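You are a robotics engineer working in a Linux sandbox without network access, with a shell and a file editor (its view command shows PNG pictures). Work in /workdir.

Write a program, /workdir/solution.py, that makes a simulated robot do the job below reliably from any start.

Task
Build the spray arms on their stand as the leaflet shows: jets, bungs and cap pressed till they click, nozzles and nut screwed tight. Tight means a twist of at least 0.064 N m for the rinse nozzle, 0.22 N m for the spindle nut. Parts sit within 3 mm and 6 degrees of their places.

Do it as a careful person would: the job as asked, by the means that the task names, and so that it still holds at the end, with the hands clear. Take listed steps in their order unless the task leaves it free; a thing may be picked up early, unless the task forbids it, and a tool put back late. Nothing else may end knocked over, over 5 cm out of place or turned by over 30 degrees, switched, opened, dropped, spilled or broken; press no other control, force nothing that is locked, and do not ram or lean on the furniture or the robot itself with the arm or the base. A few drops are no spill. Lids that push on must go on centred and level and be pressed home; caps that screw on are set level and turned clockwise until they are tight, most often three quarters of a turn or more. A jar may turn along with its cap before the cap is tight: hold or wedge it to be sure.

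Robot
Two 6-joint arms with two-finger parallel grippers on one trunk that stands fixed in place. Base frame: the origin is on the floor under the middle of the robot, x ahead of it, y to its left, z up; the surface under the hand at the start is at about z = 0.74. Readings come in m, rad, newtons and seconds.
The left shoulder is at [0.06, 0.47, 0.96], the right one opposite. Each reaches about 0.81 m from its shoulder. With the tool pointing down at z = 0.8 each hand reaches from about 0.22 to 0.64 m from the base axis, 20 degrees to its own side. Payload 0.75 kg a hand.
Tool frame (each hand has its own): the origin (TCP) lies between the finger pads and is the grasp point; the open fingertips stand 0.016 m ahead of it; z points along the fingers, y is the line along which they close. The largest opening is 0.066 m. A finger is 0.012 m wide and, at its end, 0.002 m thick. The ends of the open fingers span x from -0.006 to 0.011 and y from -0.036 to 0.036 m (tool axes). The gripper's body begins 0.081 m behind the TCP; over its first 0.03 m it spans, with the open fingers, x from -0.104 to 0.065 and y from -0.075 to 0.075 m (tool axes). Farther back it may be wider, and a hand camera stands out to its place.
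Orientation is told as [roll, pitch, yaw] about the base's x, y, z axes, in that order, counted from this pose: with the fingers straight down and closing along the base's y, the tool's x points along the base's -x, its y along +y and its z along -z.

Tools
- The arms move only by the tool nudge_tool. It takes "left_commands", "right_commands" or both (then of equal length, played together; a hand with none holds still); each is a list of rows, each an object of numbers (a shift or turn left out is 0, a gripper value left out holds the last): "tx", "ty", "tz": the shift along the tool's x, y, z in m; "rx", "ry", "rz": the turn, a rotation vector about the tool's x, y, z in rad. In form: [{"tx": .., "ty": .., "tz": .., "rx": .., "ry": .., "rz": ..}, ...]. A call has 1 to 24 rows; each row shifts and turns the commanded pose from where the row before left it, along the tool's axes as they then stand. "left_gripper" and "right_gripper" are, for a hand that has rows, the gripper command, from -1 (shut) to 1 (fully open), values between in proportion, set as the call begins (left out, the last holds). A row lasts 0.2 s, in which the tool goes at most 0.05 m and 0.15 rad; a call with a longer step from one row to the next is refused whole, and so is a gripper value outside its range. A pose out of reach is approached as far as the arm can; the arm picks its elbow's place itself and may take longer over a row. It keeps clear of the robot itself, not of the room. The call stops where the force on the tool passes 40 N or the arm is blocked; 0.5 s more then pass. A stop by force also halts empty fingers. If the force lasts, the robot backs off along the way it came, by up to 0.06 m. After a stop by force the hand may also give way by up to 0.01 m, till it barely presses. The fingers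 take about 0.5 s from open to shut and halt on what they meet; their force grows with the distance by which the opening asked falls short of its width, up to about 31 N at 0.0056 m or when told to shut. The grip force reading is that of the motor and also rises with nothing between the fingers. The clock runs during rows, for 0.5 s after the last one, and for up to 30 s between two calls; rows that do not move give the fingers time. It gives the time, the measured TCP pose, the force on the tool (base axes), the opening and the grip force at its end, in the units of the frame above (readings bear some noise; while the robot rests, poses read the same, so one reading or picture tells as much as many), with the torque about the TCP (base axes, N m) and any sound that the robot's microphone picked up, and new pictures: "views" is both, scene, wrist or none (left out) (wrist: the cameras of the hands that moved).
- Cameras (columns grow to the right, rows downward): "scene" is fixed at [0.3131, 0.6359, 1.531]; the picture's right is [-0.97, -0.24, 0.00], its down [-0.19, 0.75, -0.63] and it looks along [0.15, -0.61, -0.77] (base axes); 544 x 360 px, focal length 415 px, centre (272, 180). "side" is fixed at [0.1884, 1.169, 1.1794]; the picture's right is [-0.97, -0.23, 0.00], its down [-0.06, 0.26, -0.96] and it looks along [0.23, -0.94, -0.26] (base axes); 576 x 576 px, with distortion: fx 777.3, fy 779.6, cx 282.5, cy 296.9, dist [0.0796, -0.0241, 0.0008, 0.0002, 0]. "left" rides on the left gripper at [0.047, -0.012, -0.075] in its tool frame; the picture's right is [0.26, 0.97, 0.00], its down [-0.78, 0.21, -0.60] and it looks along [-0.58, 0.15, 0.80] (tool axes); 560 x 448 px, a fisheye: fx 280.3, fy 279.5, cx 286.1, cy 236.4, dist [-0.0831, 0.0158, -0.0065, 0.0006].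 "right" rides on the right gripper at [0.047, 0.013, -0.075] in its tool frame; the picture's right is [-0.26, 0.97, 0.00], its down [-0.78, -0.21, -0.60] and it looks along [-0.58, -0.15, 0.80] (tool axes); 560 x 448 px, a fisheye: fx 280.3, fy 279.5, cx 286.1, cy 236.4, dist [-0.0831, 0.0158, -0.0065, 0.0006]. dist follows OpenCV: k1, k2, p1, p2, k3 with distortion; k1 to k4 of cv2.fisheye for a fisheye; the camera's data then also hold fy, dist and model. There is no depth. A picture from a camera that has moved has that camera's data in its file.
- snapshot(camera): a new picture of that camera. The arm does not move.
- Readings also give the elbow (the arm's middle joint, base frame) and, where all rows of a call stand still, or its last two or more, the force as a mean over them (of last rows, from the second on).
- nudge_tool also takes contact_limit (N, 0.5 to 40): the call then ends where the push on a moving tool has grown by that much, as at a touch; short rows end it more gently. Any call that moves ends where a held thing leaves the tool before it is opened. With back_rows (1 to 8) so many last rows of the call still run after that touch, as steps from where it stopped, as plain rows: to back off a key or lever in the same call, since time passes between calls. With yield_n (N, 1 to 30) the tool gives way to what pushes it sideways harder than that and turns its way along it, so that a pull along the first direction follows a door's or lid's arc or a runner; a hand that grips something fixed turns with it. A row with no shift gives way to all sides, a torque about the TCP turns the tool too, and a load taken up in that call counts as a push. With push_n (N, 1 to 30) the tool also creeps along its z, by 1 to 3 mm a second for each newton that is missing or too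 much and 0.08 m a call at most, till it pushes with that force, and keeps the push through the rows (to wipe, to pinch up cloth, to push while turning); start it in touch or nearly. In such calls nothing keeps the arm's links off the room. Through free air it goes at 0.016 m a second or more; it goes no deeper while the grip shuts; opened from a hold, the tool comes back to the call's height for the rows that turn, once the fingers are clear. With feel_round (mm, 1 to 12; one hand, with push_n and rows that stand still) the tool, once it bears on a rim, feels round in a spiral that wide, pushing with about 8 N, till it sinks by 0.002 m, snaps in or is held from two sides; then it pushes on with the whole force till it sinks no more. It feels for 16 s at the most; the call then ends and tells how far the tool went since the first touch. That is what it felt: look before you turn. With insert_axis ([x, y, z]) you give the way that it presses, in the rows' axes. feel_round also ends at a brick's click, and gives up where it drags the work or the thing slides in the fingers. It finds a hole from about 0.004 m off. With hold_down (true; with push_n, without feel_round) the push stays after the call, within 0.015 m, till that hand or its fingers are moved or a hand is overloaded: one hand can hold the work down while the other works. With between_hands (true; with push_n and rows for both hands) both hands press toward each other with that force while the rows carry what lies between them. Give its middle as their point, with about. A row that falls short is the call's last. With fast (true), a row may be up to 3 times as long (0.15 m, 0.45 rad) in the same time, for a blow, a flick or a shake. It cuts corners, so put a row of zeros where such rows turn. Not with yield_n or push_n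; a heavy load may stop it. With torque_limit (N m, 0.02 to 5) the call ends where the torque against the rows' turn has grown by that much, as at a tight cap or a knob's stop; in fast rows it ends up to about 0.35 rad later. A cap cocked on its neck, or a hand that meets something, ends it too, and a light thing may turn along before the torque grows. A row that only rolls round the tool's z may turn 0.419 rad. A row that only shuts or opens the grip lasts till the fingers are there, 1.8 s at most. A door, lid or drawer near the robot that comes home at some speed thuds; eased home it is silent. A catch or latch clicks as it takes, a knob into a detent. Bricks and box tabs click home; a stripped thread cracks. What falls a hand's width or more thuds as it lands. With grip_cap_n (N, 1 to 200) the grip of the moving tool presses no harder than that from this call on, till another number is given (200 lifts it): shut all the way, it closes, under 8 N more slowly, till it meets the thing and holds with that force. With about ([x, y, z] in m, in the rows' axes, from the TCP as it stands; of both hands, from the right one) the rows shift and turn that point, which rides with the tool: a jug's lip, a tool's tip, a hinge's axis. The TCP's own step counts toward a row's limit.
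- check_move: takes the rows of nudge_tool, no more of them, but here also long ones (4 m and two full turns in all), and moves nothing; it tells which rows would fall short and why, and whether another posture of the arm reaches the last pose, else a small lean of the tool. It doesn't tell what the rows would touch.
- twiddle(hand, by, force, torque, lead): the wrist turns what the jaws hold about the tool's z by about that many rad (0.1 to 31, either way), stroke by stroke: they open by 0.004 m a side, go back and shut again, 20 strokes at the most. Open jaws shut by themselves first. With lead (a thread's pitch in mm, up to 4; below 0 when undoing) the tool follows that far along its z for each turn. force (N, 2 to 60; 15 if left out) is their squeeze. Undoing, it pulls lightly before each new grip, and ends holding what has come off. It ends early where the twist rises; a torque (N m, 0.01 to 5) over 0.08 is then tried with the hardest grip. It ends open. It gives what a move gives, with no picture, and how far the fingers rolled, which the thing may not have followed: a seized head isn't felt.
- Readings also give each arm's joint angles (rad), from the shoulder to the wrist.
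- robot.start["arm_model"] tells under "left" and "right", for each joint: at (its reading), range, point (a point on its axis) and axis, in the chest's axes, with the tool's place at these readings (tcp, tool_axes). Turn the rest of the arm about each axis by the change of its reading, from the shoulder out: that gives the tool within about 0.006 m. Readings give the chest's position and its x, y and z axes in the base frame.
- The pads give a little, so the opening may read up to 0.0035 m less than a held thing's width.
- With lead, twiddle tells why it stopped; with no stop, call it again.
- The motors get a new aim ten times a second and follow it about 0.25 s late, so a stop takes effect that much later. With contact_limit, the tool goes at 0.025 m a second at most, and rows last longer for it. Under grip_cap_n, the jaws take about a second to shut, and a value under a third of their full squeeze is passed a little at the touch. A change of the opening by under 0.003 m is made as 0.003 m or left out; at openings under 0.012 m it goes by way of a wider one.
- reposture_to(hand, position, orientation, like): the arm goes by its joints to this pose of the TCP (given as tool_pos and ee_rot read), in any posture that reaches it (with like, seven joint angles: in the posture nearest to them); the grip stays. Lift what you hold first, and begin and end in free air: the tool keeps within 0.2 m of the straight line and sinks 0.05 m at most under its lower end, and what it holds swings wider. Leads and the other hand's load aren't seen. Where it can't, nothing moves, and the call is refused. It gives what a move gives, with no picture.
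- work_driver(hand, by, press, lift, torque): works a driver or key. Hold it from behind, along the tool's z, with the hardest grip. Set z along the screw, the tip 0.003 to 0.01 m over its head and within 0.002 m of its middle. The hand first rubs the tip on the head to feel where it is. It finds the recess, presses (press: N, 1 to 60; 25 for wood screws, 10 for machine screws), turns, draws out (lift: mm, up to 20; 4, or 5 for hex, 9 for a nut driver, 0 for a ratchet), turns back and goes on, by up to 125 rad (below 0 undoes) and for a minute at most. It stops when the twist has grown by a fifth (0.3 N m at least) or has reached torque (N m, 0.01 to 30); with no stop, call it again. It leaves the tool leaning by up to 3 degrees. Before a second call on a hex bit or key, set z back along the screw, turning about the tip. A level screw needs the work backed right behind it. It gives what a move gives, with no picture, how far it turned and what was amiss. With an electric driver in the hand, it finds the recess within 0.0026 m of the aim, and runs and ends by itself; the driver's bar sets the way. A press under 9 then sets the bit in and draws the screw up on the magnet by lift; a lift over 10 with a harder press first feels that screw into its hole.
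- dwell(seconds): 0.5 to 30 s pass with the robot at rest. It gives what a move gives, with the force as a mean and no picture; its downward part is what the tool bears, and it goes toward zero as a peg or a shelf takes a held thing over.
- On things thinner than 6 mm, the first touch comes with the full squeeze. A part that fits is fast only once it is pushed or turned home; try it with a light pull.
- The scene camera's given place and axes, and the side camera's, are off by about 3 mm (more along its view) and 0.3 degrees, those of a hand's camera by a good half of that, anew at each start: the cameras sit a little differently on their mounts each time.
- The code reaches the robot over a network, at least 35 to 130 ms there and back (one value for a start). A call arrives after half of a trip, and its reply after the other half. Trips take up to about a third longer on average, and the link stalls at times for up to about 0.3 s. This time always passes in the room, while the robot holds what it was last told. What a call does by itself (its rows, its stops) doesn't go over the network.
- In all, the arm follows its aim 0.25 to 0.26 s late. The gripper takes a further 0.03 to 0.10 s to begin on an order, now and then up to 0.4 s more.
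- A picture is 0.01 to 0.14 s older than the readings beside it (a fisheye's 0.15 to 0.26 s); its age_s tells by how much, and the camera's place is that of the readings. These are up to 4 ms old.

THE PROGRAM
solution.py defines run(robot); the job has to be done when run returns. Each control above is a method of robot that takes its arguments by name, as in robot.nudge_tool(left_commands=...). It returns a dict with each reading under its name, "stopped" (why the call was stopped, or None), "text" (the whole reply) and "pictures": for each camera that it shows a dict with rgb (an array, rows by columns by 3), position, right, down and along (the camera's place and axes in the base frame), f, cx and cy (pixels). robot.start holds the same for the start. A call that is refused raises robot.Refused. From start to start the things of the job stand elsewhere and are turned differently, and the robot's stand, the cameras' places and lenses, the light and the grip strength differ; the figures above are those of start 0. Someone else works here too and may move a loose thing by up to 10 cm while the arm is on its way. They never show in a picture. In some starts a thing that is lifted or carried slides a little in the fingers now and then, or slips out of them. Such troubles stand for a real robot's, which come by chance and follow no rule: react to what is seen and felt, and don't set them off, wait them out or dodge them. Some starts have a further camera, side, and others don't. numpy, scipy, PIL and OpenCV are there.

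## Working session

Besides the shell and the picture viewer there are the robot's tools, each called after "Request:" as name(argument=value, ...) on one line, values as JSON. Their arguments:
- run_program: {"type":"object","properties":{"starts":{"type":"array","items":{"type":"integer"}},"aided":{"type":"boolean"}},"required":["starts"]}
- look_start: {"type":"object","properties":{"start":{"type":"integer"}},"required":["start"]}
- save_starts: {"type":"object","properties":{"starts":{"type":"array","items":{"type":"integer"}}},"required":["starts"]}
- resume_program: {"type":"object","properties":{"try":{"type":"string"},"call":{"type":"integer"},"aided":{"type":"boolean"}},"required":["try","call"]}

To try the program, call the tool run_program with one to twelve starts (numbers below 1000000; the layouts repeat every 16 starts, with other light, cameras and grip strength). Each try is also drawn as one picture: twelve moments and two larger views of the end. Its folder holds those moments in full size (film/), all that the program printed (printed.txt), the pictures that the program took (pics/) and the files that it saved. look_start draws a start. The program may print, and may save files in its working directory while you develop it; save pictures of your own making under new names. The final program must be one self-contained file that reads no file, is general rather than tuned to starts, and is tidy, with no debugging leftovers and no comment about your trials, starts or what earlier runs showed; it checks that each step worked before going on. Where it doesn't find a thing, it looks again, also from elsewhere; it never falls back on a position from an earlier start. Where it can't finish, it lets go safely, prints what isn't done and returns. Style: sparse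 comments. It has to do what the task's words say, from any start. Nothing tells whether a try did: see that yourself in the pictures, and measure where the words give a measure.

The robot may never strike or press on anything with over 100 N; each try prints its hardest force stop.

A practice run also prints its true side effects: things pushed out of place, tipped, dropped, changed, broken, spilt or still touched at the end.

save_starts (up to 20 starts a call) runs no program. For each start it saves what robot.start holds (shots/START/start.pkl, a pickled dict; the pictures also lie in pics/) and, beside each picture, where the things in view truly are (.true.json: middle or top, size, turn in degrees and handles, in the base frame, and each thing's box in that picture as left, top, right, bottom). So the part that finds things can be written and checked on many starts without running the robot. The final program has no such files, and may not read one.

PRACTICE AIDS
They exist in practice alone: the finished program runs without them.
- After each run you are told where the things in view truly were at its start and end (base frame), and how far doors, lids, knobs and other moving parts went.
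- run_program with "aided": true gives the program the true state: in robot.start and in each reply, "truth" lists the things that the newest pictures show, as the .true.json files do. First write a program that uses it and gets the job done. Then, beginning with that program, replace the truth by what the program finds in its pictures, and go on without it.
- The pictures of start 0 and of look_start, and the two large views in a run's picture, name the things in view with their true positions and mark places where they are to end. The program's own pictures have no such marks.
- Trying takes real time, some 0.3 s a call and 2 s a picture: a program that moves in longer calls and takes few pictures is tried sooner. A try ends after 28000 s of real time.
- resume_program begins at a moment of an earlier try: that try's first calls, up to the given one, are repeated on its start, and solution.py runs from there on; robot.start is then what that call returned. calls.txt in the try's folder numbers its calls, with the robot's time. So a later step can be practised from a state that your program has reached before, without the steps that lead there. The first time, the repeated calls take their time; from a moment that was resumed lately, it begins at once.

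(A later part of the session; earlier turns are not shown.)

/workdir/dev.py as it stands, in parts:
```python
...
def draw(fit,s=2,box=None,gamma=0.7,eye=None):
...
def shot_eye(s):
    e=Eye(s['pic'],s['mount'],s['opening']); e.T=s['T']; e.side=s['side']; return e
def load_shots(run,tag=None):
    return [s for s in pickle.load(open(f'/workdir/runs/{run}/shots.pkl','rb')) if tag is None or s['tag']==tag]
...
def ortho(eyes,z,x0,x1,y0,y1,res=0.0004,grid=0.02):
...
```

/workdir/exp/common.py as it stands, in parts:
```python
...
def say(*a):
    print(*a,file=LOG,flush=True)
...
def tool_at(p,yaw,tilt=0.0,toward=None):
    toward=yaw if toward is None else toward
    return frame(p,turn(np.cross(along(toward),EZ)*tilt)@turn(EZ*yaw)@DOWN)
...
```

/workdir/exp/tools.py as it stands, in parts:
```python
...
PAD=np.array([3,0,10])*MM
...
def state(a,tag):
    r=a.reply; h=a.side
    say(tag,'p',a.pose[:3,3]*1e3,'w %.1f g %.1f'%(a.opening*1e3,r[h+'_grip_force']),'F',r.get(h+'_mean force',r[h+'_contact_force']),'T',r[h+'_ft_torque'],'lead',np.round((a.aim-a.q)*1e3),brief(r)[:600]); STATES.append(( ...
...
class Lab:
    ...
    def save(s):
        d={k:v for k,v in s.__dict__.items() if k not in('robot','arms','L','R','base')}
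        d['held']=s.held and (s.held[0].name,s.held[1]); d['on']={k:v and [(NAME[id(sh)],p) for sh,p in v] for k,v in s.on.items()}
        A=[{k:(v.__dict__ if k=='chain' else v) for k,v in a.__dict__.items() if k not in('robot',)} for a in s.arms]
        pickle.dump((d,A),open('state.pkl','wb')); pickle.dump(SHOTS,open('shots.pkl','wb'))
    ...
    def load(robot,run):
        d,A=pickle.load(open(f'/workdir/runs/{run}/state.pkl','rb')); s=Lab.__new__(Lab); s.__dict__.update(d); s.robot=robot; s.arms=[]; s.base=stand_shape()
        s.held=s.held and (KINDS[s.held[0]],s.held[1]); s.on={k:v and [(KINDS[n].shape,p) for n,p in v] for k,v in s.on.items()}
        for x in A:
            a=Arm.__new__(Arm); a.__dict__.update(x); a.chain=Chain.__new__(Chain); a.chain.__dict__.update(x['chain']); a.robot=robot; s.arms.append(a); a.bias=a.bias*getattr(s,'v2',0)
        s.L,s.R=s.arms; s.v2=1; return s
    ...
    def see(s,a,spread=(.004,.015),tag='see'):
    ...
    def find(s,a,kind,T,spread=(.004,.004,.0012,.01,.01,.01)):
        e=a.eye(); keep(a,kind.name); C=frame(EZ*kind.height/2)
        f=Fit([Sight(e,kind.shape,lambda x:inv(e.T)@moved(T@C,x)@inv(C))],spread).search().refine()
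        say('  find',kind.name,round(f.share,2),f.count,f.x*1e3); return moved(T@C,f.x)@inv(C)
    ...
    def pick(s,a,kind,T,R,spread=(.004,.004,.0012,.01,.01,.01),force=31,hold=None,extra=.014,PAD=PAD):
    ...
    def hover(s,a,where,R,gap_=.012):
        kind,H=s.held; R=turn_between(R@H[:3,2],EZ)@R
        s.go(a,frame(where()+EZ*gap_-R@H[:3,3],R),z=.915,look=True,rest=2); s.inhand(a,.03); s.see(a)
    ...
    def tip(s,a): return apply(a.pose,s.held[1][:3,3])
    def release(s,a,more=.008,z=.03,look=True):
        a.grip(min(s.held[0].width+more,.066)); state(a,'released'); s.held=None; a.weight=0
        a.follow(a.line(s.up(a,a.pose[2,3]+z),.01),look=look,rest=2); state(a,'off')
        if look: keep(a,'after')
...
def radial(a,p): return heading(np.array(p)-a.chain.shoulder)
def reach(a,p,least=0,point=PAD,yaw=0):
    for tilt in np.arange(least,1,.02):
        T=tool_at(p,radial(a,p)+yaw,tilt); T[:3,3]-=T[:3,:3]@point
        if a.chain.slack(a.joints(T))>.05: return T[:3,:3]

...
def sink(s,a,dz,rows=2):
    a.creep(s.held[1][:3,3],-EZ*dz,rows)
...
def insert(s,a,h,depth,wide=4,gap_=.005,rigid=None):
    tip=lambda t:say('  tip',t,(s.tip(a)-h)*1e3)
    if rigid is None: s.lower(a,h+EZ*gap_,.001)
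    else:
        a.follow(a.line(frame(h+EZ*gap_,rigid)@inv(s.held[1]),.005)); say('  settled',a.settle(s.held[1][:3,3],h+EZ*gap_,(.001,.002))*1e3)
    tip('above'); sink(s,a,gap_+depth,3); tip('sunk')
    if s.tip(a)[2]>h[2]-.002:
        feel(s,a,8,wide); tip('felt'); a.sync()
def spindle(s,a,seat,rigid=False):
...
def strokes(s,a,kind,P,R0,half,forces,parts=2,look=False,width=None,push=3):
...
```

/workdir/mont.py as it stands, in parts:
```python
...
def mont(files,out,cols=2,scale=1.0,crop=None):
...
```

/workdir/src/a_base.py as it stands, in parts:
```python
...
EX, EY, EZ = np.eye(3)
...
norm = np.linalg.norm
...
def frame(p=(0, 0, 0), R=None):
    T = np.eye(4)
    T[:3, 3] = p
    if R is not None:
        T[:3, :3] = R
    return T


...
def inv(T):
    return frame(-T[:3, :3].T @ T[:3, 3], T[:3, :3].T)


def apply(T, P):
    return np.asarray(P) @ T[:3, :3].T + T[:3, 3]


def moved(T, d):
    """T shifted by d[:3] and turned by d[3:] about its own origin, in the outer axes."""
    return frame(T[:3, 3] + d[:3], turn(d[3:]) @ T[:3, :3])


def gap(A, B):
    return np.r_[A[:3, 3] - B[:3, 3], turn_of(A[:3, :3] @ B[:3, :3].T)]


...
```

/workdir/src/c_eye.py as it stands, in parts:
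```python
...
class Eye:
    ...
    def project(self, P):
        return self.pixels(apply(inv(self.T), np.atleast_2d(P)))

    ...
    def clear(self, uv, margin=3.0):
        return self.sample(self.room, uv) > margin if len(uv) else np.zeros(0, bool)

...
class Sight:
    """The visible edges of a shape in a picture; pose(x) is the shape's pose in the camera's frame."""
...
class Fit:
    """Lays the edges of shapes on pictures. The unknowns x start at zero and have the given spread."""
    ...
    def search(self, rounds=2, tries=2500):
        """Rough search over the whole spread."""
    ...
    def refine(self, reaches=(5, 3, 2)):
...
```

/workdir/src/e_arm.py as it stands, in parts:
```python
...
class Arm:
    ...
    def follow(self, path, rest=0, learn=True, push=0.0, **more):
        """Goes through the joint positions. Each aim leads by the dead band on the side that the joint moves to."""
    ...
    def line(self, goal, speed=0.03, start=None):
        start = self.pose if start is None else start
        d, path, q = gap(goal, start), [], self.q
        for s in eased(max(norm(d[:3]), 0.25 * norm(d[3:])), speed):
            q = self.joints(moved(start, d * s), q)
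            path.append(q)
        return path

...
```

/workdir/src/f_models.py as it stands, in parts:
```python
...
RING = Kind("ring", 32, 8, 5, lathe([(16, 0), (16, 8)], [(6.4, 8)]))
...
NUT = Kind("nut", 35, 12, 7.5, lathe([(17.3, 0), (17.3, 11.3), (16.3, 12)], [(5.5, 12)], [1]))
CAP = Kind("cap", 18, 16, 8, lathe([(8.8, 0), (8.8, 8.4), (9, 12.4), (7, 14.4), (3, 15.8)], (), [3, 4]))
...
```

View /workdir/start0/pics/000_scene.png

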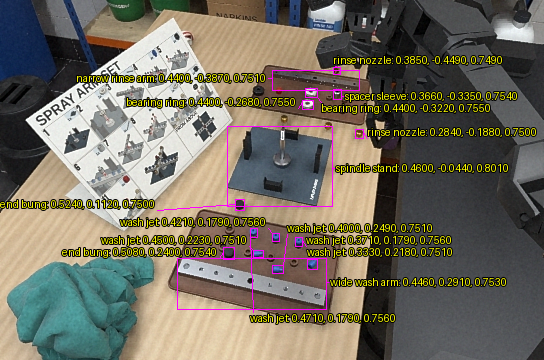

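```bash
cd /workdir && ls runs/019_start9 runs/019_start9/film; tail -3 runs/019_start9/calls.txt; tail -45 runs/019_start9/log.txt | cut -c1-220; cat exp/e6.py exp/e5.py; cat feas.py; cat tr.py mont.py zoom.py build.py
```

```text
runs/019_start9:
calls.txt
film
film.png
log.txt
pics
printed.txt
shots.pkl
solution.py
state.pkl

runs/019_start9/film:
00_416s.png
01_446s.png
02_446s.png
03_516s.png
04_546s.png
05_575s.png
06_575s.png
07_605s.png
08_638s.png
09_671s.png
10_671s.png
11_681s.png
327 678.6 s nudge_tool
328 680.0 s nudge_tool
329 681.0 s nudge_tool
back off [ 0.2  1.  -0.6] F [ 3.1  3.4 -0.7] T -0.02 w 29.3 g 0.1 lead5 -9 (0.827, -103.0, 0) time: 593.6
shut 6 off [-0.4  0.8 -0.4] F [1.4 1.  1.1] T -0.06 w 18.3 g 5.4 lead5 -4 (0.827, -103.0, 0) time: 595.3
 turn off [-0.4 -0.3 -2.2] F [-2.  -2.3  2. ] T 0.05 w 18.3 g 6.5 lead5 13 (0.826, -127.0, 0) time: 596.8
 turn off [-0.6 -0.3 -1.8] F [2.5 3.6 0.2] T 0.07 w 18.3 g 6.5 lead5 16 (0.826, -128.0, 0) time: 598.2
 turn off [ 0.6 -0.1 -2.7] F [3.  2.5 0. ] T 0.07 w 18.3 g 6.6 lead5 13 (0.826, -128.0, 0) time: 599.6
back off [ 1.6  1.4 -0.6] F [ 2.4  3.2 -1.9] T -0.01 w 29.3 g 0.1 lead5 -2 (0.827, -128.0, 0) time: 603.4
shut 6 off [ 0.  -0.1 -0.4] F [3.8 3.8 0.1] T -0.02 w 17.9 g 7.0 lead5 2 (0.827, -128.0, 0) time: 605.2
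 turn off [-0.3 -0.4 -1.8] F [-0.9 -1.   2.3] T 0.10 w 18.3 g 8.3 lead5 22 (0.826, -135.0, 0) time: 606.6
 turn off [ 0.  -0.  -2.1] F [3.1 3.4 0.7] T 0.07 w 18.3 g 7.0 lead5 19 (0.826, -136.0, 0) time: 608.1
 turn off [ 0.3 -0.9 -2.8] F [ 3.   3.3 -0.2] T 0.18 w 18.3 g 7.8 lead5 22 (0.826, -136.0, 0) time: 609.5
back off [ 0.3  1.4 -1.5] F [ 3.8  3.6 -1.1] T -0.02 w 29.3 g 0.1 lead5 -6 (0.826, -135.0, 0) time: 613.4
shut 10 off [-0.4  1.   0.4] F [ 3.6  3.6 -0.5] T 0.03 w 17.9 g 8.0 lead5 1 (0.826, -135.0, 0) time: 615.2
 turn off [-0.3  0.7 -2.3] F [-0.8 -0.3  1.6] T 0.14 w 18.3 g 8.9 lead5 16 (0.826, -136.0, 0) time: 616.6
 turn off [ 0.8  0.1 -2.6] F [ 5.4  4.5 -0.1] T 0.08 w 18.3 g 8.7 lead5 14 (0.826, -136.0, 0) time: 618.0
 turn off [-0.8  0.2 -2.9] F [2.5 2.2 0. ] T 0.16 w 18.3 g 8.5 lead5 20 (0.826, -136.0, 0) time: 619.4
back off [ 1.2  1.4 -1.3] F [ 3.7  3.9 -1.4] T -0.05 w 29.3 g 0.0 lead5 -4 (0.826, -135.0, 0) time: 623.3
shut 10 off [ 0.6  1.  -1. ] F [2.3 2.8 0.1] T -0.02 w 17.9 g 8.3 lead5 -1 (0.827, -135.0, 0) time: 624.3
 turn off [-0.3  0.  -2.7] F [-2.7 -2.8  2. ] T 0.15 w 18.3 g 8.6 lead5 22 (0.826, -136.0, 0) time: 625.7
 turn off [-0.8  0.4 -2.2] F [ 3.1  3.7 -0.5] T 0.10 w 18.3 g 8.5 lead5 14 (0.826, -136.0, 0) time: 627.1
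 turn off [ 1.7 -0.9 -2.9] F [2.3 2.3 0.3] T 0.14 w 18.3 g 8.3 lead5 23 (0.826, -136.0, 0) time: 628.5
back off [ 0.9  0.1 -2.1] F [ 3.3  4.  -1.6] T -0.03 w 29.3 g 0.1 lead5 -1 (0.826, -135.0, 0) time: 632.3
shut 15 off [ 0.4  0.3 -1.1] F [1.8 2.4 0.6] T -0.08 w 17.9 g 10.6 lead5 2 (0.827, -135.0, 0) time: 634.1
 turn off [-0.1  0.2 -2.5] F [-2.4 -2.4  3.6] T 0.12 w 17.9 g 13.1 lead5 17 (0.826, -136.0, 0) time: 636.1
 turn off [-1.2 -0.1 -2.8] F [3.1 3.7 0.6] T 0.16 w 17.9 g 13.9 lead5 20 (0.826, -136.0, 0) time: 637.5
 turn off [ 1.4 -0.6 -2.8] F [3.9 2.9 0.1] T 0.17 w 17.9 g 13.5 lead5 25 (0.826, -136.0, 0) time: 638.9
back off [ 0.9  1.5 -2.3] F [ 2.8  2.6 -0.8] T -0.02 w 28.9 g 0.0 lead5 -4 (0.826, -136.0, 0) time: 642.8
shut 15 off [-0.   0.6  0.2] F [ 1.8  3.4 -0.6] T 0.01 w 17.9 g 10.7 lead5 2 (0.827, -136.0, 0) time: 644.6
 turn off [-0.2  0.2 -1.9] F [-1.3 -1.3  1.6] T 0.13 w 17.9 g 11.1 lead5 19 (0.826, -136.0, 0) time: 646.5
 turn off [-0.6 -0.3 -1.7] F [ 2.   2.3 -0.1] T 0.13 w 17.9 g 11.3 lead5 19 (0.826, -136.0, 0) time: 647.9
 turn off [ 0.5 -1.  -2.9] F [ 2.6  1.6 -0.2] T 0.14 w 17.9 g 11.1 lead5 29 (0.826, -136.0, 0) time: 649.3
back off [ 1.   0.6 -2.9] F [ 1.3  0.6 -1.7] T -0.02 w 28.9 g 0.1 lead5 -6 (0.826, -135.0, 0) time: 653.2
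shut 22 off [-0.7 -0.1  1.5] F [ 5.4  5.1 -1.1] T -0.02 w 17.9 g 16.6 lead5 -2 (0.827, -136.0, 0) time: 655.8
 turn off [-0.   1.3 -1.8] F [-3.5 -2.   3.8] T 0.14 w 17.9 g 16.5 lead5 26 (0.826, -136.0, 0) time: 657.2
 turn off [ 1.2  0.4 -2. ] F [3.2 1.2 0.3] T 0.14 w 17.9 g 16.4 lead5 22 (0.826, -136.0, 0) time: 658.6
 turn off [ 0.5 -1.  -2.9] F [ 2.6  2.4 -0.8] T 0.18 w 17.9 g 16.2 lead5 24 (0.826, -136.0, 0) time: 660.1
back off [ 1.5  0.6 -2.6] F [ 3.1  3.3 -1.4] T -0.00 w 28.9 g 0.0 lead5 -5 (0.826, -135.0, 0) time: 664.0
shut 31 off [-0.9  0.4 -1.2] F [ 4.   4.1 -0.2] T -0.03 w 17.5 g 22.7 lead5 1 (0.826, -135.0, 0) time: 665.8
 turn off [-0.1  0.7 -2.9] F [-2.8 -2.1  5.1] T 0.23 w 17.5 g 22.8 lead5 33 (0.826, -136.0, 0) time: 667.2
 turn off [-0.3 -0.4 -3.1] F [2.9 2.5 0.6] T 0.18 w 17.5 g 22.3 lead5 28 (0.826, -136.0, 0) time: 668.6
 turn off [-0.8  0.4 -2.9] F [2.1 1.8 1.3] T 0.21 w 17.5 g 22.0 lead5 34 (0.826, -136.0, 0) time: 670.1
back off [ 1.8  0.9 -2.6] F [ 2.7  3.8 -1.4] T -0.00 w 28.9 g 0.0 lead5 -1 (0.826, -135.0, 0) time: 673.9
shut 31 off [ 0.7 -0.1 -0.2] F [2.7 1.9 0.1] T -0.03 w 17.5 g 22.2 lead5 -3 (0.827, -135.0, 0) time: 675.7
 turn off [-0.   1.5 -2.2] F [-2.6 -2.9  3.4] T 0.18 w 17.5 g 22.5 lead5 25 (0.826, -136.0, 0) time: 677.1
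 turn off [ 0.6  0.6 -2.4] F [4.  3.1 2.6] T 0.19 w 17.5 g 22.1 lead5 28 (0.826, -136.0, 0) time: 678.6
 turn off [-0.9  0.7 -2.8] F [2.9 1.8 1. ] T 0.26 w 17.5 g 22.7 lead5 36 (0.826, -136.0, 0) time: 680.0
def run(robot):
    arms=[Arm(robot,s) for s in('left','right')]; rng=np.random.default_rng(int(abs(robot.start['left_tool_pos'][0])*1e5)); D=[]
    for a,sg in zip(arms,(1,-1)): a.follow(a.arc(tool_at((0.3,sg*0.33,0.97),0)))
    for a in arms: resync(a)
    def both(paths,tag,rest=0):
        kw={}
        for a,p in zip(arms,paths):
            p=split(a.chain,a.aim,p); last=a.chain.pose(a.aim); rows=[]
            for q in p:
                T=a.chain.pose(q); st=inv(last)@T; rows.append(dict(zip(("tx","ty","tz","rx","ry","rz"),np.r_[st[:3,3],turn_of(st[:3,:3])].tolist()))); last=T
            kw[a.side+'_commands']=rows
        n=max(map(len,kw.values()))+rest
        for k in kw: kw[k]+=[{'tx':0.}]*(n-len(kw[k]))
        for f in range(0,n,24): r=robot.nudge_tool(**{k:v[f:f+24] for k,v in kw.items()})
        for a,p in zip(arms,paths):
            q0,a0=a.q,a.aim; a.take(r); a.aim=p[-1]; D.append(dict(side=a.side,tag=tag,q0=q0,a0=a0,q=a.q,aim=a.aim,F=r[a.side+'_contact_force'],T=r[a.side+'_ft_torque'],raw=a.chain.from_readings(r[a.side+'_joint angles']),note=brief(r),t=r['time']))
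    def shift(a,v,n):
        J=a.chain.jacobian(a.aim)[:3,:3]; dq=np.r_[np.linalg.solve(J,v),0,0,0]; return [a.aim+dq*(k+1)/n for k in range(n)]
    for k in range(30):
        G=[]
        for a,sg in zip(arms,(1,-1)):
            while 1:
                az=-sg*rng.uniform(-.2,.45); tilt=rng.uniform(0,.7)*(k%2); r=rng.uniform(.34,.62)+.2*np.sin(tilt); T=tool_at(a.chain.shoulder*(1,1,0)+along(az)*r+EZ*rng.uniform(.895,.91),az+rng.uniform(-.9,.9),tilt,az+rng.uniform(-.5,.5)); q=a.joints(T)
                if a.chain.slack(q)>.05 and abs(q[4])>.35 and T[0,3]<.60 and sg*T[1,3]>.14: break
            G.append(T)
        both([a.arc(T,start=a.aim) for a,T in zip(arms,G)],'go')
        v=(.02,.008,.004)[k%3]
        both([a.line(moved(T,np.r_[0,0,-.03,0,0,0]),v,start=T) for a,T in zip(arms,G)],'down%d'%(k%3))
        for i in range(2): both([shift(a,-EZ*.003,1) for a in arms],'d3')
        both([a.line(T,.02,start=moved(T,np.r_[0,0,-.036,0,0,0])) for a,T in zip(arms,G)],'up')
    t0=D[-1]['t']
    for k in range(3):
        a=arms[0]; resync(a,a.joints(tool_at((.35+.1*(k%2),.35-.2*(k%2),.93),.5*(k%2))))
    pickle.dump(D,open('D.pkl','wb'))
def run(robot):
    s=Lab.load(robot,'010_start9'); L,R=s.arms; F=s.frames[0]; H=s.held[1]
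    g=lambda tag:(state(L,tag),say('  gap',gap(L.pose@H,F)*1e3))
    try:
        feel(s,L,8); g('after feel')
        if gap(L.pose@H,F)[2]>.035: feel(s,L,8,2); g('again')
        if not L.reply['stopped']: resync(L)
        s.release(L,z=.11); s.on['wide']=[]; s.see(L); say('wide at',gap(s.frames[1],s.frames[0])*1e3)
        srcs=s.things('jet')
        for src,x,off,mode in zip(srcs,(-.072,.072,-.104,.104),((0,0,0),(.002,.0015,0),(0,0,0),(-.002,.002,0)),('own','feel','push','feel')):
            hole=lambda:apply(s.stand,(x,0,.05)); Rm=reach(L,hole()+EZ*.01); tilt=np.arccos(-Rm[2,2]); say('tilt',tilt/DEG,mode)
            s.pick(L,JET,src,tool_at((0,0,0),radial(L,src[:3,3]),tilt)[:3,:3])
            s.hover(L,hole,Rm); h=apply(s.frames[1],(x,0,.018)); tip=lambda:say('  tip',(s.tip(L)-h)*1e3)
            if mode=='feel':
                s.lower(L,h+EZ*.005+off,0); tip(); feel(s,L,22); tip()
            else:
                s.lower(L,h+EZ*.005)
                for k in range(2): sink(s,L,.005); tip(); state(L,'in')
                if mode=='own': s.press(L,(4,8,12,16,20,24,0),s.held[1][:3,3])
                else: feel(s,L,22,0,10)
                tip()
            if mode!='own' and not L.reply['stopped']: resync(L)
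            s.release(L); s.see(L); s.find(L,JET,s.frames[1]@frame((x,0,.012)),(.0005,.0005,.003,.03,.03,.01)); s.on['wide'].append((JET.shape,(x,0,.010)))
    except (Trouble,robot.Refused) as e: say(e)
    finally: s.save()
import numpy as np
from tr import truth
SH={'L':np.array([.06,.47]),'R':np.array([.06,-.47])}
TH=np.radians(np.arange(0,61,1.))
def tilt(p,h,dirs=None,swing=0):
    d=p-SH[h]; az=np.arctan2(d[1],d[0])
    best=99
    for a in ([az+swing] if dirs is None else dirs):
        w=d[None]-.21*np.sin(TH)[:,None]*np.array([np.cos(a),np.sin(a)]); ok=np.hypot(*w.T)<.59
        if ok.any(): best=min(best,np.degrees(TH[ok][0]))
    return best
def costs(x,y,a):
    c=np.array([x,y]); u=np.array([np.cos(a),np.sin(a)]); v=np.array([-u[1],u[0]])
    return dict(wide=tilt(c,'L',[a,a+np.pi]),narrow=tilt(c,'R',[a+np.pi/2,a-np.pi/2]),
      bung=max(tilt(c+u*k*.136,'L') for k in(-1,1)),bung2=max(min(tilt(c+u*k*.136,h) for h in 'LR') for k in(-1,1)),
      noz=max(tilt(c+v*k*.118,'R') for k in(-1,1)),screw=max(min(tilt(c+v*k*.118,h,swing=.5) for h in 'LR') for k in(-1,1)),nut=min(tilt(c,h,swing=.5) for h in 'LR'))
def corners(x,y,a,hx,hy):
    R=np.array([[np.cos(a),-np.sin(a)],[np.sin(a),np.cos(a)]]); return np.array([x,y])+np.array([(1,1),(-1,1),(-1,-1),(1,-1)])*(hx,hy)@R.T
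def sep(A,B):
    best=-1
    for P in(A,B):
        for i in range(2):
            n=P[i+1]-P[i]; n=n/np.hypot(*n); a,b=A@n,B@n; best=max(best,a.min()-b.max(),b.min()-a.max())
    return best
for s in range(16):
    T=truth(s); g=lambda n:[t for t in T if n in t['name']][0]
    st=g('stand'); w=g('wide'); n=g('narrow'); a0=np.radians(st['yaw'])
    ya=np.radians((w['yaw']+90)%180-90); yb=np.radians((n['yaw']+90)%180-90)
    L=corners(w['centre'][0],w['centre'][1]-.052,ya,.162,.099); R=corners(n['centre'][0],n['centre'][1]+.055,yb,.162,.099)
    edge=min(w['centre'][0],n['centre'][0])-.195
    out=[]
    for mode,das in(('T',[0]),('TR',np.radians(np.arange(-40,41,10)))):
        best=(999,)
        for da in das:
          for x in np.arange(edge+.10,.62,.01):
            for y in np.arange(-.14,.14,.01):
                S=corners(x,y,a0+da,.11,.11)
                if min(sep(S,L),sep(S,R))<.008: continue
                c=costs(x,y,a0+da); m=max(c.values())+.05*sum(c.values())+5*abs(da)
                if m<best[0]: best=(m,round(x,2),round(y,2),round(np.degrees(da)),list(map(int,c.values())))
        out.append(best[1:])
    print(s,'stand',st['centre'][:2],st['yaw'],'edge %.3f'%edge,'gap %.3f %.3f'%(R[:,1].max(),L[:,1].min()),'now',list(map(int,costs(*st['centre'][:2],a0).values())),*[str(o).replace('np.float64','') for o in out])
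import json,glob
def truth(s):
    out={}
    for f in glob.glob(f'shots/{s}/pics/*.true.json'):
        for t in json.load(open(f))['things']:
            out[(t['name'],tuple(t['centre']))]=t
    return [out[k] for k in sorted(out)]
if __name__=='__main__':
    for s in range(16):
        print('---',s)
        for t in truth(s):
            print('  ',t['name'],t['centre'],t['yaw'],t['tilt'],t['foot_top_z'], {k:v for k,v in t.items() if k not in('name','centre','yaw','tilt','foot_top_z','box','size')} or '')
import sys, cv2, numpy as np
def mont(files,out,cols=2,scale=1.0,crop=None):
    ims=[]
    for f in files:
        im=cv2.imread(f) if isinstance(f,str) else f
        if crop: im=im[crop[1]:crop[3],crop[0]:crop[2]]
        im=cv2.resize(im,None,fx=scale,fy=scale,interpolation=cv2.INTER_CUBIC)
        ims.append(im)
    h=max(i.shape[0] for i in ims); w=max(i.shape[1] for i in ims)
    rows=(len(ims)+cols-1)//cols
    M=np.zeros((rows*h,cols*w,3),np.uint8)
    for k,im in enumerate(ims):
        M[(k//cols)*h:(k//cols)*h+im.shape[0],(k%cols)*w:(k%cols)*w+im.shape[1]]=im
    cv2.imwrite(out,M)
import cv2,numpy as np
def zoom(im,box,s,gamma=1.0,grid=20):
    x0,y0,x1,y1=box
    c=im[y0:y1,x0:x1]
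    if gamma!=1: c=(255*(c/255.)**gamma).astype(np.uint8)
    c=cv2.resize(np.ascontiguousarray(c),None,fx=s,fy=s,interpolation=cv2.INTER_CUBIC)
    if grid:
        for x in range(-(-x0//grid)*grid,x1,grid):
            X=int((x-x0+.5)*s); cv2.line(c,(X,0),(X,8),(0,255,0)); cv2.putText(c,str(x),(X-12,20),0,0.38,(0,255,0))
            for y in range(-(-y0//grid)*grid,y1,grid): cv2.circle(c,(X,int((y-y0+.5)*s)),1,(0,255,0),-1)
        for y in range(-(-y0//grid)*grid,y1,grid):
            Y=int((y-y0+.5)*s); cv2.line(c,(0,Y),(8,Y),(0,255,0)); cv2.putText(c,str(y),(10,Y+4),0,0.38,(0,255,0))
    return c
import glob,sys
parts=[open(f).read().rstrip('\n')+'\n' for f in sorted(glob.glob('/workdir/src/[a-y]*.py'))]
parts+=[open(f).read() for f in sys.argv[1:]]
open('/workdir/solution.py','w').write('\n\n'.join(parts))
```

```bash
cd /workdir && cat exp/e7.py exp/e8.py; head -30 runs/019_start9/log.txt | cut -c1-200; python3 -c "
from dev import *
S=load_shots('007_start9'); E=[shot_eye(s) for s in S if s['side']=='right' and s['tag']!='cal']
cv2.imwrite('v/o.png',ortho(E,.756,.33,.68,-.47,-.16,.0005))"
```

```text
def run(robot):
    s=Lab.load(robot,'012_start9'); L,R=s.arms; top=lambda:apply(s.stand,(0,0,.122)); V=lambda y,t=0:tool_at((0,0,0),y,t)[:3,:3]
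    try:
        L.sync(); R.sync()
        src=max(s.things('bung'),key=lambda T:T[1,3]); x=.136
        hole=lambda:apply(s.stand,(x,0,.05)); Rm=reach(L,hole()+EZ*.01); tilt=np.arccos(-Rm[2,2]); say('tilt',tilt/DEG)
        s.pick(L,BUNG,src,V(radial(L,src[:3,3]),tilt),hold=.017)
        s.hover(L,hole,Rm); h=apply(s.frames[1],(x,0,.018)); insert(s,L,h,.006)
        for F in (4,8,12,16,20,24):
            base=L.aim.copy() if F==4 else base; aim=base+L.give(L.q,-EZ*F,PAD); L.send(split(L.chain,L.aim,[(L.aim+aim)/2,aim,aim]),look=F==16); state(L,'press %d %.1f'%(F,(s.tip(L)-h)[2]*1e3))
            if F==16: keep(L,'pressing')
            if L.sounds: break
        L.send(split(L.chain,L.aim,[base,base])); s.release(L); s.see(L); s.find(L,BUNG,s.frames[1]@frame((x,0,.010)),(.0005,.0005,.003,.03,.03,.01)); s.on['wide'].append((BUNG.shape,(x,0,.010))); s.park(L)
        s.pick(R,SPACER,frame((.509,-.176,.74)),V(.6),hold=.014)
        s.hover(R,top,V(.8)); spindle(s,R,.052); s.release(R,z=.1); s.on['stand'].append((SPACER.shape,(0,0,.050))); s.see(R)
        T=s.things('narrow')[0]; s.pick(R,NARROW,T,V(heading(T[:3,0])),(.004,.004,.0012,.005,.005,.02),extra=.012)
        s.hover(R,top,V(heading(s.stand[:3,0])+np.pi/2)); spindle(s,R,.070,True); s.release(R,z=.07); s.on['narrow']=[]; s.see(R); say('narrow',gap(s.frames[2],s.frames[0])*1e3)
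        P0=np.array([0,0,.010]); s.pick(R,NOZZLE,frame((.400,-.170,.74)),V(.6),hold=.017,PAD=P0)
        hole=lambda:apply(s.stand,(0,-.118,.084)); s.hover(R,hole,V(.8)); h=apply(s.frames[2],(-.118,0,.014)); s.h=h; insert(s,R,h,.006); state(R,'nozzle in')
    except (Trouble,robot.Refused) as e: say(e)
    finally: s.save()
def run(robot):
    s=Lab.load(robot,'016_start9'); L,R=s.arms; top=lambda:apply(s.stand,(0,0,.122)); V=lambda y,t=0:tool_at((0,0,0),y,t)[:3,:3]; h=s.h
    def twiddle(a,**k):
        t0=a.reply['time']; a.take(robot.twiddle(hand=a.side,**k)); state(a,'twiddle %s %.1fs'%(k,a.reply['time']-t0))
    def check(a,kind,T,z=.03):
        a.sync(); s.release(a,z=z); s.see(a); s.find(a,kind,T(),(.0005,.0005,.003,.03,.03,.01))
    try:
        for k in range(2): sink(s,R,.003); say('  tip',(s.tip(R)-h)*1e3); state(R,'in')
        twiddle(R,by=6.3,force=15,torque=.1,lead=1.0); say('  tip',(s.tip(R)-h)*1e3)
        twiddle(R,by=12,force=15,torque=.1,lead=1.0); say('  tip',(s.tip(R)-h)*1e3)
        check(R,NOZZLE,lambda:s.frames[2]@frame((-.118,0,.006))); s.on['narrow'].append((NOZZLE.shape,(-.118,0,.006)))
        s.pick(R,NOZZLE,frame((.339,-.160,.74)),V(1.3,.35),hold=.017,extra=.01)
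        hole=lambda:apply(s.stand,(0,.058,.084)); s.hover(R,hole,V(radial(R,hole())-.5,.35)); h=apply(s.frames[2],(.058,0,.014)); s.h=h; insert(s,R,h,.008); state(R,'nozzle in'); say('  tip',(s.tip(R)-h)*1e3)
    except (Trouble,robot.Refused) as e: say(e)
    finally: s.save()
back off [-0.1 -0.8  0.4] F [-3.7 -5.2 -0.3] T -0.01 w 28.5 g 0.0 lead5 -7  time: 556.8
shut 12 off [0.4 0.5 0.9] F [-1.2 -1.6  0.7] T -0.02 w 17.9 g 8.4 lead5 -2  time: 557.8
 turn off [-0.3  0.2  0.6] F [-2.3 -4.   4.2] T 0.00 w 18.3 g 8.2 lead5 9  time: 559.6
back off [-0.1 -0.6  0.1] F [-2.9 -5.   0.4] T -0.00 w 29.3 g 0.0 lead5 -3  time: 562.2
shut 12 off [-0.4 -0.4  0. ] F [-1.6 -2.4  0.9] T -0.00 w 17.9 g 10.7 lead5 2  time: 563.4
 turn off [-0.6  0.  -0. ] F [-1.9 -4.9  3.8] T 0.02 w 17.9 g 10.5 lead5 4  time: 565.4
back off [ 0.6 -0.9  0.3] F [-3.3 -5.2  0.8] T -0.02 w 28.9 g 0.1 lead5 -5  time: 568.3
shut 12 off [-0.  -0.6  0.8] F [-2.8 -4.4 -0.7] T -0.03 w 17.9 g 11.0 lead5 1  time: 569.3
 turn off [-0.4  0.2  0.3] F [-2.6 -5.1  3.9] T -0.01 w 17.9 g 10.6 lead5 6  time: 571.3
back off [ 0.9 -0.6  0.4] F [-3.9 -5.   0.1] T -0.02 w 28.9 g 0.0 lead5 -8  time: 573.9
shut 12 off [0.3 0.2 0.9] F [-1.8 -2.8  1.6] T -0.00 w 17.9 g 10.4 lead5 5  time: 575.0
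 turn off [-0.5  0.4  0.4] F [-1.9 -4.8  3.5] T 0.03 w 17.9 g 10.4 lead5 6  time: 576.9
back off [ 0.4  0.5 -0.5] F [-2.7 -3.7  0.4] T -0.01 w 28.9 g 0.1 lead5 -10  time: 579.7
shut 12 off [ 0.3  1.5 -0.6] F [ 1.5 -0.3  6. ] T 0.02 w 17.9 g 8.2 lead5 2  time: 580.7
 turn off [ 0.1 -0.1 -0.8] F [-1.8 -4.   3.8] T 0.02 w 17.9 g 8.0 lead5 9  time: 582.5
  see 0.85 608 [ 0.08  0.91 -1.29 -6.71  0.7  -0.78 -0.42  0.63  3.9  -0.96  0.39  3.49  0.04 -0.66]
  find nozzle 0.93 81 [  0.07  -0.05   1.91  -0.02 -10.21  -0.01]
  see 0.76 587 [ 0.9   1.31 -0.42  0.2   1.44 -1.05 -0.21  0.09  1.9   0.   -0.1  -4.98  0.33 -1.06]
  find nozzle 0.91 78 [ 0.09  0.08 -0.17 12.13 -5.91  0.  ]
(0.827, -103.0, 0)
back off [ 0.2  1.  -0.6] F [ 3.1  3.4 -0.7] T -0.02 w 29.3 g 0.1 lead5 -9 (0.827, -103.0, 0) time: 593.6
shut 6 off [-0.4  0.8 -0.4] F [1.4 1.  1.1] T -0.06 w 18.3 g 5.4 lead5 -4 (0.827, -103.0, 0) time: 595.3
 turn off [-0.4 -0.3 -2.2] F [-2.  -2.3  2. ] T 0.05 w 18.3 g 6.5 lead5 13 (0.826, -127.0, 0) time: 596.8
 turn off [-0.6 -0.3 -1.8] F [2.5 3.6 0.2] T 0.07 w 18.3 g 6.5 lead5 16 (0.826, -128.0, 0) time: 598.2
 turn off [ 0.6 -0.1 -2.7] F [3.  2.5 0. ] T 0.07 w 18.3 g 6.6 lead5 13 (0.826, -128.0, 0) time: 599.6
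back off [ 1.6  1.4 -0.6] F [ 2.4  3.2 -1.9] T -0.01 w 29.3 g 0.1 lead5 -2 (0.827, -128.0, 0) time: 603.4
shut 6 off [ 0.  -0.1 -0.4] F [3.8 3.8 0.1] T -0.02 w 17.9 g 7.0 lead5 2 (0.827, -128.0, 0) time: 605.2
 turn off [-0.3 -0.4 -1.8] F [-0.9 -1.   2.3] T 0.10 w 18.3 g 8.3 lead5 22 (0.826, -135.0, 0) time: 606.6
 turn off [ 0.  -0.  -2.1] F [3.1 3.4 0.7] T 0.07 w 18.3 g 7.0 lead5 19 (0.826, -136.0, 0) time: 608.1
 turn off [ 0.3 -0.9 -2.8] F [ 3.   3.3 -0.2] T 0.18 w 18.3 g 7.8 lead5 22 (0.826, -136.0, 0) time: 609.5
```

View /workdir/v/o.png

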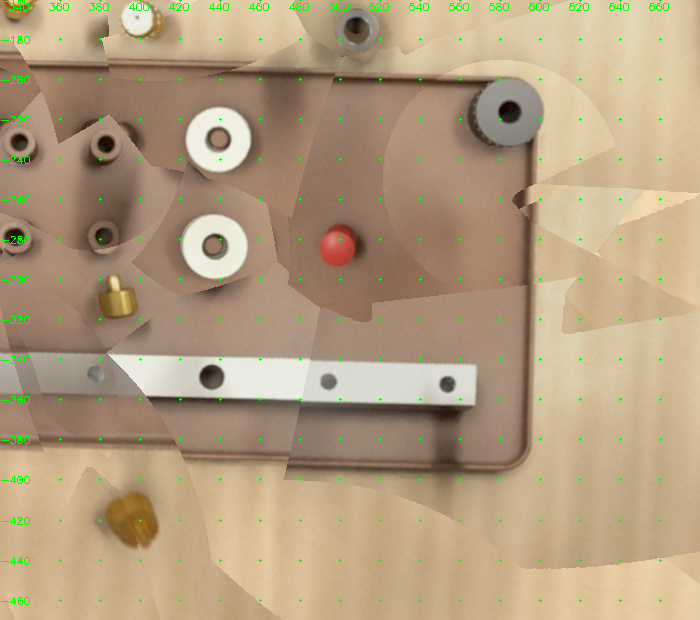

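```bash
cd /workdir && cat > t9.py <<'E'
from dev import *
S=load_shots('007_start9'); E=[shot_eye(s) for s in S if s['side']=='right' and s['tag']!='cal']
out=[]
for kind,p,sp in((NUT,(.583,-.217,.750),[.004,.004,.005,.1,.1,.01]),(CAP,(.499,-.284,.744),[.003,.003,.002,.02,.02,.01]),(RING,(.438,-.283,.751),[.003,.003,.002,.02,.02,.01])):
    T=frame(p); C=frame(EZ*kind.height/2)
    es=sorted([e for e in E if e.clear(e.project(p),15)[0] and apply(inv(e.T),p)[2]>0],key=lambda e:norm(e.T[:3,3]-p))[:4]
    f=Fit([Sight(e,kind.shape,lambda x,e=e:inv(e.T)@moved(T@C,x)@inv(C)) for e in es],sp).search().refine()
    print(kind.name,f.share,f.count,(moved(T@C,f.x)@inv(C))[:3,2:].T)
    out+=[draw(f,250,eye=e) for e in es]
mont(out,'v/o.png',4)
E
python3 t9.py
```

```text
nut 0.7579185520361991 303 [[-0.023  0.001  1.   ]
 [ 0.584 -0.216  0.747]]
cap 0.7466329966329966 245 [[-0.002 -0.006  1.   ]
 [ 0.498 -0.285  0.742]]
ring 0.8892988929889298 241 [[-0.003 -0.014  1.   ]
 [ 0.437 -0.283  0.749]]
```

View /workdir/v/o.png

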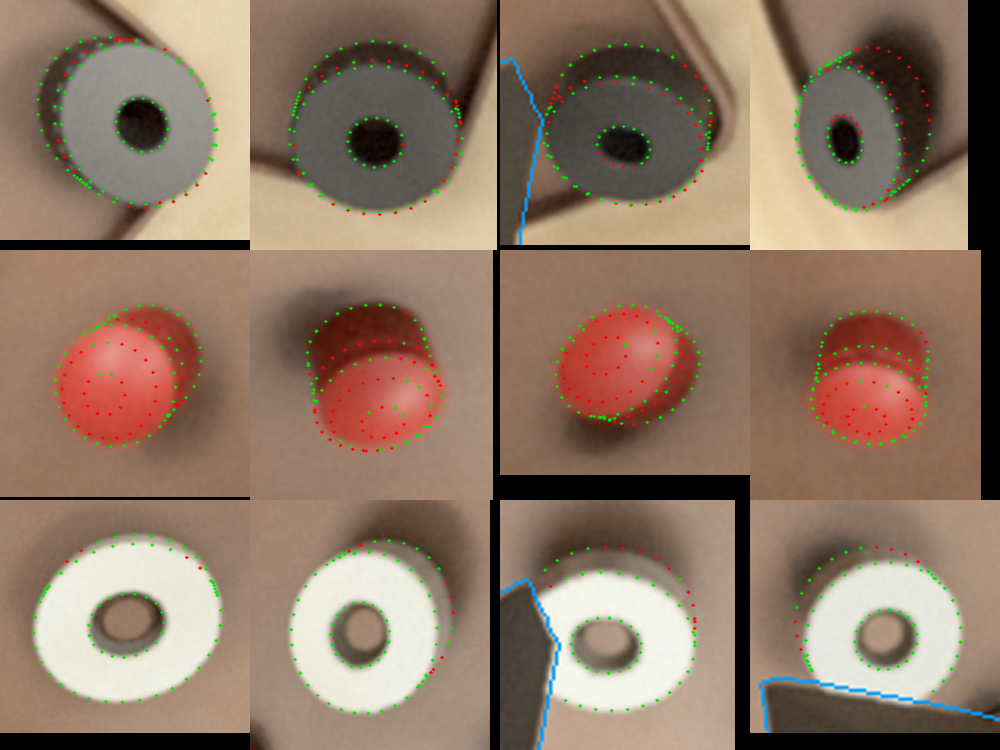

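```bash
cd /workdir && cat > exp/e10.py <<'E'
def run(robot):
    s=Lab.load(robot,'019_start9'); L,R=s.arms; top=lambda:apply(s.stand,(0,0,.122)); V=lambda y,t=0:tool_at((0,0,0),y,t)[:3,:3]
    try:
        R.follow(R.line(moved(R.pose,np.r_[0,0,.07,0,0,0]),.02))
        s.pick(R,RING,frame((.437,-.283,.749)),V(.5),hold=.0065)
        s.hover(R,top,V(.8)); spindle(s,R,.084); s.release(R,z=.06); s.on['stand'].append((RING.shape,(0,0,.084))); s.see(R)
        s.pick(R,NUT,frame((.584,-.216,.747)),reach(R,np.array((.584,-.216,.757)),0,PAD,0),hold=.009)
        az=radial(R,top()); s.hover(R,top,V(az-.8)); h=apply(s.frames[0],(0,0,.121)); s.h=h
        insert(s,R,h,.008); state(R,'nut on'); say('tip',(s.tip(R)-h)*1e3)
        for k in range(3): sink(s,R,.005); state(R,'nut'); say('tip',(s.tip(R)-h)*1e3)
        R.follow([R.q]*2,learn=False); s.release(R,z=.03); s.see(R); s.find(R,NUT,s.frames[0]@frame((0,0,.108)),(.0007,.0007,.008,.05,.05,.01))
    except (Trouble,robot.Refused) as e: say(e)
    finally: s.save()
E
python3 build.py exp/common.py exp/tools.py exp/e10.py
```

```text
(no output)
```

Request:
resume_program(try="019_start9", call=329, aided=true)

```text
start 9: the program ran to its end; ended at 748 s after 43 calls; force stops 0; side effects: none; picture: runs/020_start9/film.png
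truly, at the start (base frame, m): spindle stand middle [0.493, -0.007, 0.801], turned 9.0 degrees; wide wash arm middle [0.44, 0.332, 0.753], turned 0.0 degrees; narrow rinse arm middle [0.434, -0.34, 0.751], turned -1.0 degrees; bearing ring middle [0.435, -0.221, 0.755], turned 89.0 degrees; bearing ring middle [0.435, -0.275, 0.755], turned 89.0 degrees; spacer sleeve middle [0.504, -0.165, 0.75], turned -171.0 degrees; wash jet middle [0.467, 0.394, 0.747], turned 14.0 degrees; wash jet middle [0.365, 0.22, 0.756], turned 90.0 degrees; wash jet middle [0.415, 0.265, 0.756], turned 90.0 degrees; wash jet middle [0.415, 0.22, 0.756], turned 90.0 degrees; wash jet middle [0.463, 0.292, 0.751], turned 8.0 degrees; wash jet middle [0.465, 0.22, 0.756], turned 90.0 degrees; end bung middle [0.52, 0.265, 0.756], turned 90.0 degrees; end bung middle [0.527, 0.193, 0.754], turned -164.0 degrees; rinse nozzle middle [0.401, -0.421, 0.75], turned 157.0 degrees; rinse nozzle middle [0.395, -0.161, 0.75], turned -148.0 degrees
truly, at the end (base frame, m): spindle stand middle [0.362, -0.004, 0.801], turned 7.0 degrees; wide wash arm middle [0.362, -0.003, 0.781], turned 7.0 degrees; narrow rinse arm middle [0.362, -0.003, 0.817], turned 97.0 degrees; bearing ring middle [0.362, -0.003, 0.768], turned 103.0 degrees; bearing ring middle [0.363, -0.004, 0.828], turned 107.0 degrees; spacer sleeve middle [0.363, -0.004, 0.8], turned -157.0 degrees; wash jet middle [0.467, 0.394, 0.747], turned 14.0 degrees; wash jet middle [0.29, -0.012, 0.794], turned 59.0 degrees; wash jet middle [0.433, 0.005, 0.793], turned 73.0 degrees; wash jet middle [0.258, -0.016, 0.793], turned 58.0 degrees; wash jet middle [0.464, 0.289, 0.752], turned -46.0 degrees; wash jet middle [0.465, 0.009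, 0.794], turned 75.0 degrees; end bung middle [0.497, 0.013, 0.793], turned 71.0 degrees; end bung middle [0.526, 0.193, 0.754], turned -164.0 degrees; rinse nozzle middle [0.401, -0.421, 0.75], turned 157.0 degrees; rinse nozzle middle [0.377, -0.121, 0.826], turned -135.0 degrees
```

```bash
cd /workdir && cut -c1-230 runs/020_start9/log.txt; python3 -c "
from dev import *
S=load_shots('020_start9'); print([s['tag'] for s in S])
mont([cv2.cvtColor(s['pic']['rgb'],cv2.COLOR_RGB2BGR) for s in S[-6:]],'v/o.png',3,1.0,(100,60,460,420))"
```

```text
  find ring 0.9 66 [-0.14 -2.58 -0.16 -0.36 -0.6  -0.  ]
  first [ 0.14 -2.13  1.19]
  settled [-0.74  0.23  0.16]
gripped p [ 439.36 -284.77  765.67] w 30.8 g 28.3 F [1.04, 0.77, -0.31] T [0.05, -0.07, 0.01] lead [ -4. -42.   7.  -0.  -2.  -2.] time: 695.8
lifted p [ 440.65 -284.3   792.9 ] w 30.8 g 27.8 F [-0.14, 0.28, -2.24] T [0.02, -0.09, 0.01] lead [ -1. -44.  -2.   1.   6.  -2.] time: 697.8
  held ring 0.82 47 [ -0.48  -0.22   0.26   2.18 -29.1    0.01] sd [ 0.18  0.12  0.41 12.57 14.62 15.  ]
  held ring 0.7 40 [-0.4  -0.    0.69  1.   -5.5   0.02] sd [ 0.2   0.13  0.48 13.4  14.94 15.  ]
  see 0.88 587 [ 0.25 -0.17  0.7  -2.18  4.47  1.61 -0.26  0.23 -3.99 -0.08  0.42  7.87  1.54 -0.78]
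  first [-1.1  -0.24  1.98]
  settled [0.2  0.83 4.86] 709.1
  tip above [-0.2  -0.83  0.14]
  tip sunk [  0.45   0.97 -11.09]
down 0.083 p [373.53  -9.81 839.56] w 30.8 g 28.1 F [-0.3, -0.7, 5.6] T [-0.08, 0.11, 0.01] lead [  1. -21.  18.   2. -11.  -1.] time: 711.9
released p [374.81 -10.76 839.55] w 39.8 g 0.0 F [-1.69, -2.73, 4.31] T [0.04, 0.02, -0.02] lead [  4. -21.  18.   2. -11.   1.] time: 712.9
off p [374.84 -10.02 897.14] w 39.8 g 0.0 F [0.2, 0.4, -2.04] T [0.03, -0.09, -0.02] lead [  3. -55.   0.  -2.   0.   1.] time: 715.5
  see 0.87 779 [ 0.74  0.61  0.38 -2.8   4.34  1.08 -0.42  0.32 -4.71 -0.11  0.46  2.33  0.89 -0.56]
  find nut 0.84 80 [-0.41 -2.3   0.43  1.17 -3.24 -0.  ]
  first [-0.66 -1.18  1.7 ]
  settled [-0.51 -0.62  2.1 ]
gripped p [ 585.58 -213.79  764.76] w 32.4 g 28.0 F [2.49, 1.24, 12.01] T [0.02, 0.2, 0.02] lead [ -2. -22.  44.  -1. -17.   3.] time: 729.2
lifted p [ 587.64 -213.45  792.63] w 32.4 g 27.9 F [1.48, 0.82, -2.34] T [0.07, -0.08, 0.03] lead [ -1. -67.  20.   1.  -9.  -1.] time: 731.2
  held nut 0.87 58 [ -0.18  -0.06   0.97   5.13 -23.76   0.11] sd [ 0.18  0.14  0.4  12.39 14.08 15.  ]
  held nut 0.7 49 [ -0.32  -0.16   0.68   9.52 -12.87   0.36] sd [ 0.17  0.13  0.39 11.97 12.07 15.  ]
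  see 0.85 769 [ 1.53  0.02  0.7  -0.35  4.61  0.69 -0.41  0.26 -2.52 -0.17  0.39  0.92  0.55 -0.13]
  first [-0.63 -2.25 -0.13]
  settled [-0.38  0.32  0.44] 739.6
  tip above [ 0.38 -0.32  4.56]
  tip sunk [ 0.55  0.33 -8.35]
nut on p [374.86 -11.62 870.47] w 32.4 g 28.2 F [-4.7, -7.3, -0.7] T [0.06, -0.04, 0.02] lead [  2. -25.  10.   3. -12.  -1.] time: 740.8
tip [ 0.55  0.33 -8.35]
nut p [375.02 -11.86 865.8 ] w 32.4 g 27.9 F [-5.8, -9.3, 1.6] T [-0.1, 0.08, 0.06] lead [  3. -23.   8.   3. -19.  -1.] time: 741.9
tip [  0.59  -0.06 -12.98]
nut p [375.18 -11.54 863.33] w 32.4 g 28.5 F [-5.8, -10.1, 6.8] T [-0.19, 0.13, 0.07] lead [  3. -15.  -1.   3. -18.  -1.] time: 742.9
tip [  0.73   0.22 -15.45]
nut p [375.41 -11.17 863.24] w 32.4 g 27.7 F [-12.4, -19.3, 12.2] T [-0.15, -0.03, 0.05] lead [  3. -10.   5.   2. -29.   2.] time: 743.9
tip [  0.9    0.54 -15.52]
released p [376.39  -9.99 861.01] w 43.3 g 0.1 F [-2.09, -2.89, 1.6] T [-0.03, 0.1, 0.01] lead [  3. -31.  24.   1. -14.   4.] time: 745.9
off p [377.    -8.96 890.9 ] w 43.3 g 0.1 F [-0.15, 0.24, -2.33] T [0.08, -0.08, -0.01] lead [  2. -56.   8.   1.  -4.   0.] time: 747.9
  see 0.77 838 [ 0.75  0.52  0.34 -2.05  4.13 -2.02 -0.46  0.39 -3.77 -0.24  0.36 -0.18  0.72 -0.11]
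  find nut 0.79 72 [  0.33  -0.29  -2.82  -9.47 -25.    -0.  ]
['ring', 'held ring', 'held ring', 'see', 'after', 'see', 'nut', 'held nut', 'held nut', 'see', 'after', 'see', 'nut']
```

View /workdir/v/o.png

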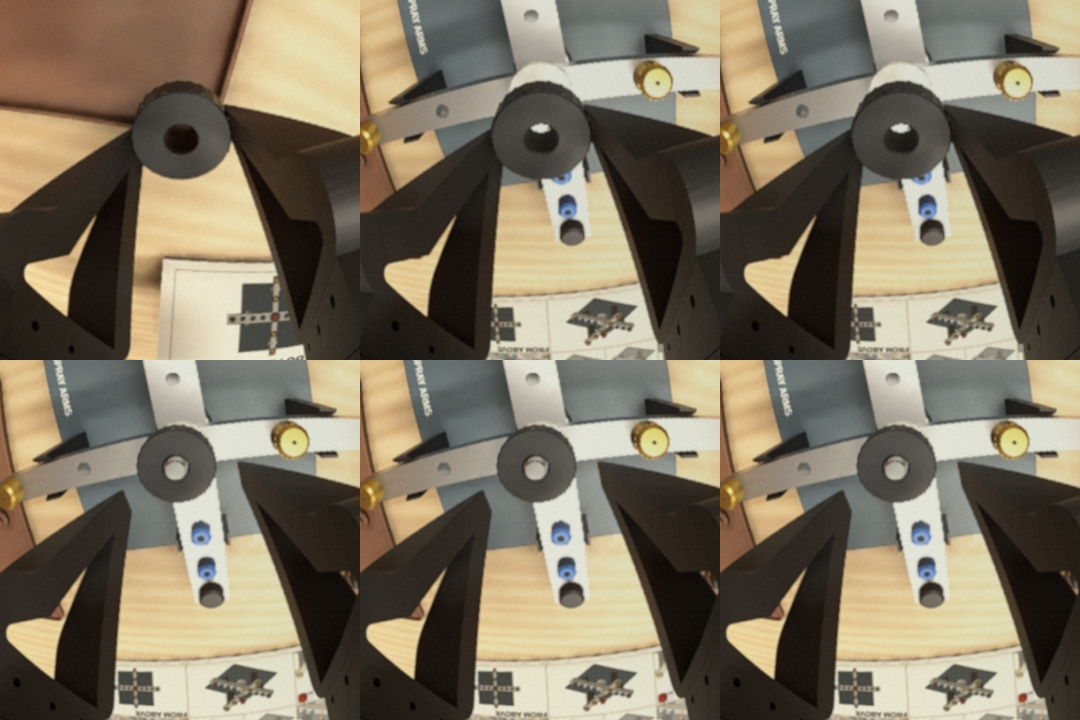

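```bash
cd /workdir && tail -1 runs/020_start9/calls.txt && cat > exp/e11.py <<'E'
def run(robot):
    s=Lab.load(robot,'020_start9'); L,R=s.arms; top=lambda:apply(s.stand,(0,0,.122)); V=lambda y,t=0:tool_at((0,0,0),y,t)[:3,:3]
    try:
        az=radial(R,top()); z=.1052
        for k in range(4):
            P=apply(s.frames[0],(0,0,z+.0075)); R0=V(az); T=R.pose; T[:3,3]=P-T[:3,:3]@PAD
            R.follow(R.line(T,.01),opening=.046)
            strokes(s,R,NUT,P,R0,1.5,[20]*(1 if k==0 else 2),2,width=.034)
            R.follow(R.line(moved(R.pose,np.r_[0,0,.02,0,0,0]),.01),look=True,rest=2); s.see(R); T=s.find(R,NUT,s.frames[0]@frame((0,0,z-.002)),(.0007,.0007,.004,.05,.05,.01))
            z=gap(T,s.frames[0])[2]; say('nut z',z*1e3,R.reply['time'])
    except (Trouble,robot.Refused) as e: say(e)
    finally: s.save()
E
python3 build.py exp/common.py exp/tools.py exp/e11.py
```

```text
372 747.9 s nudge_tool
```

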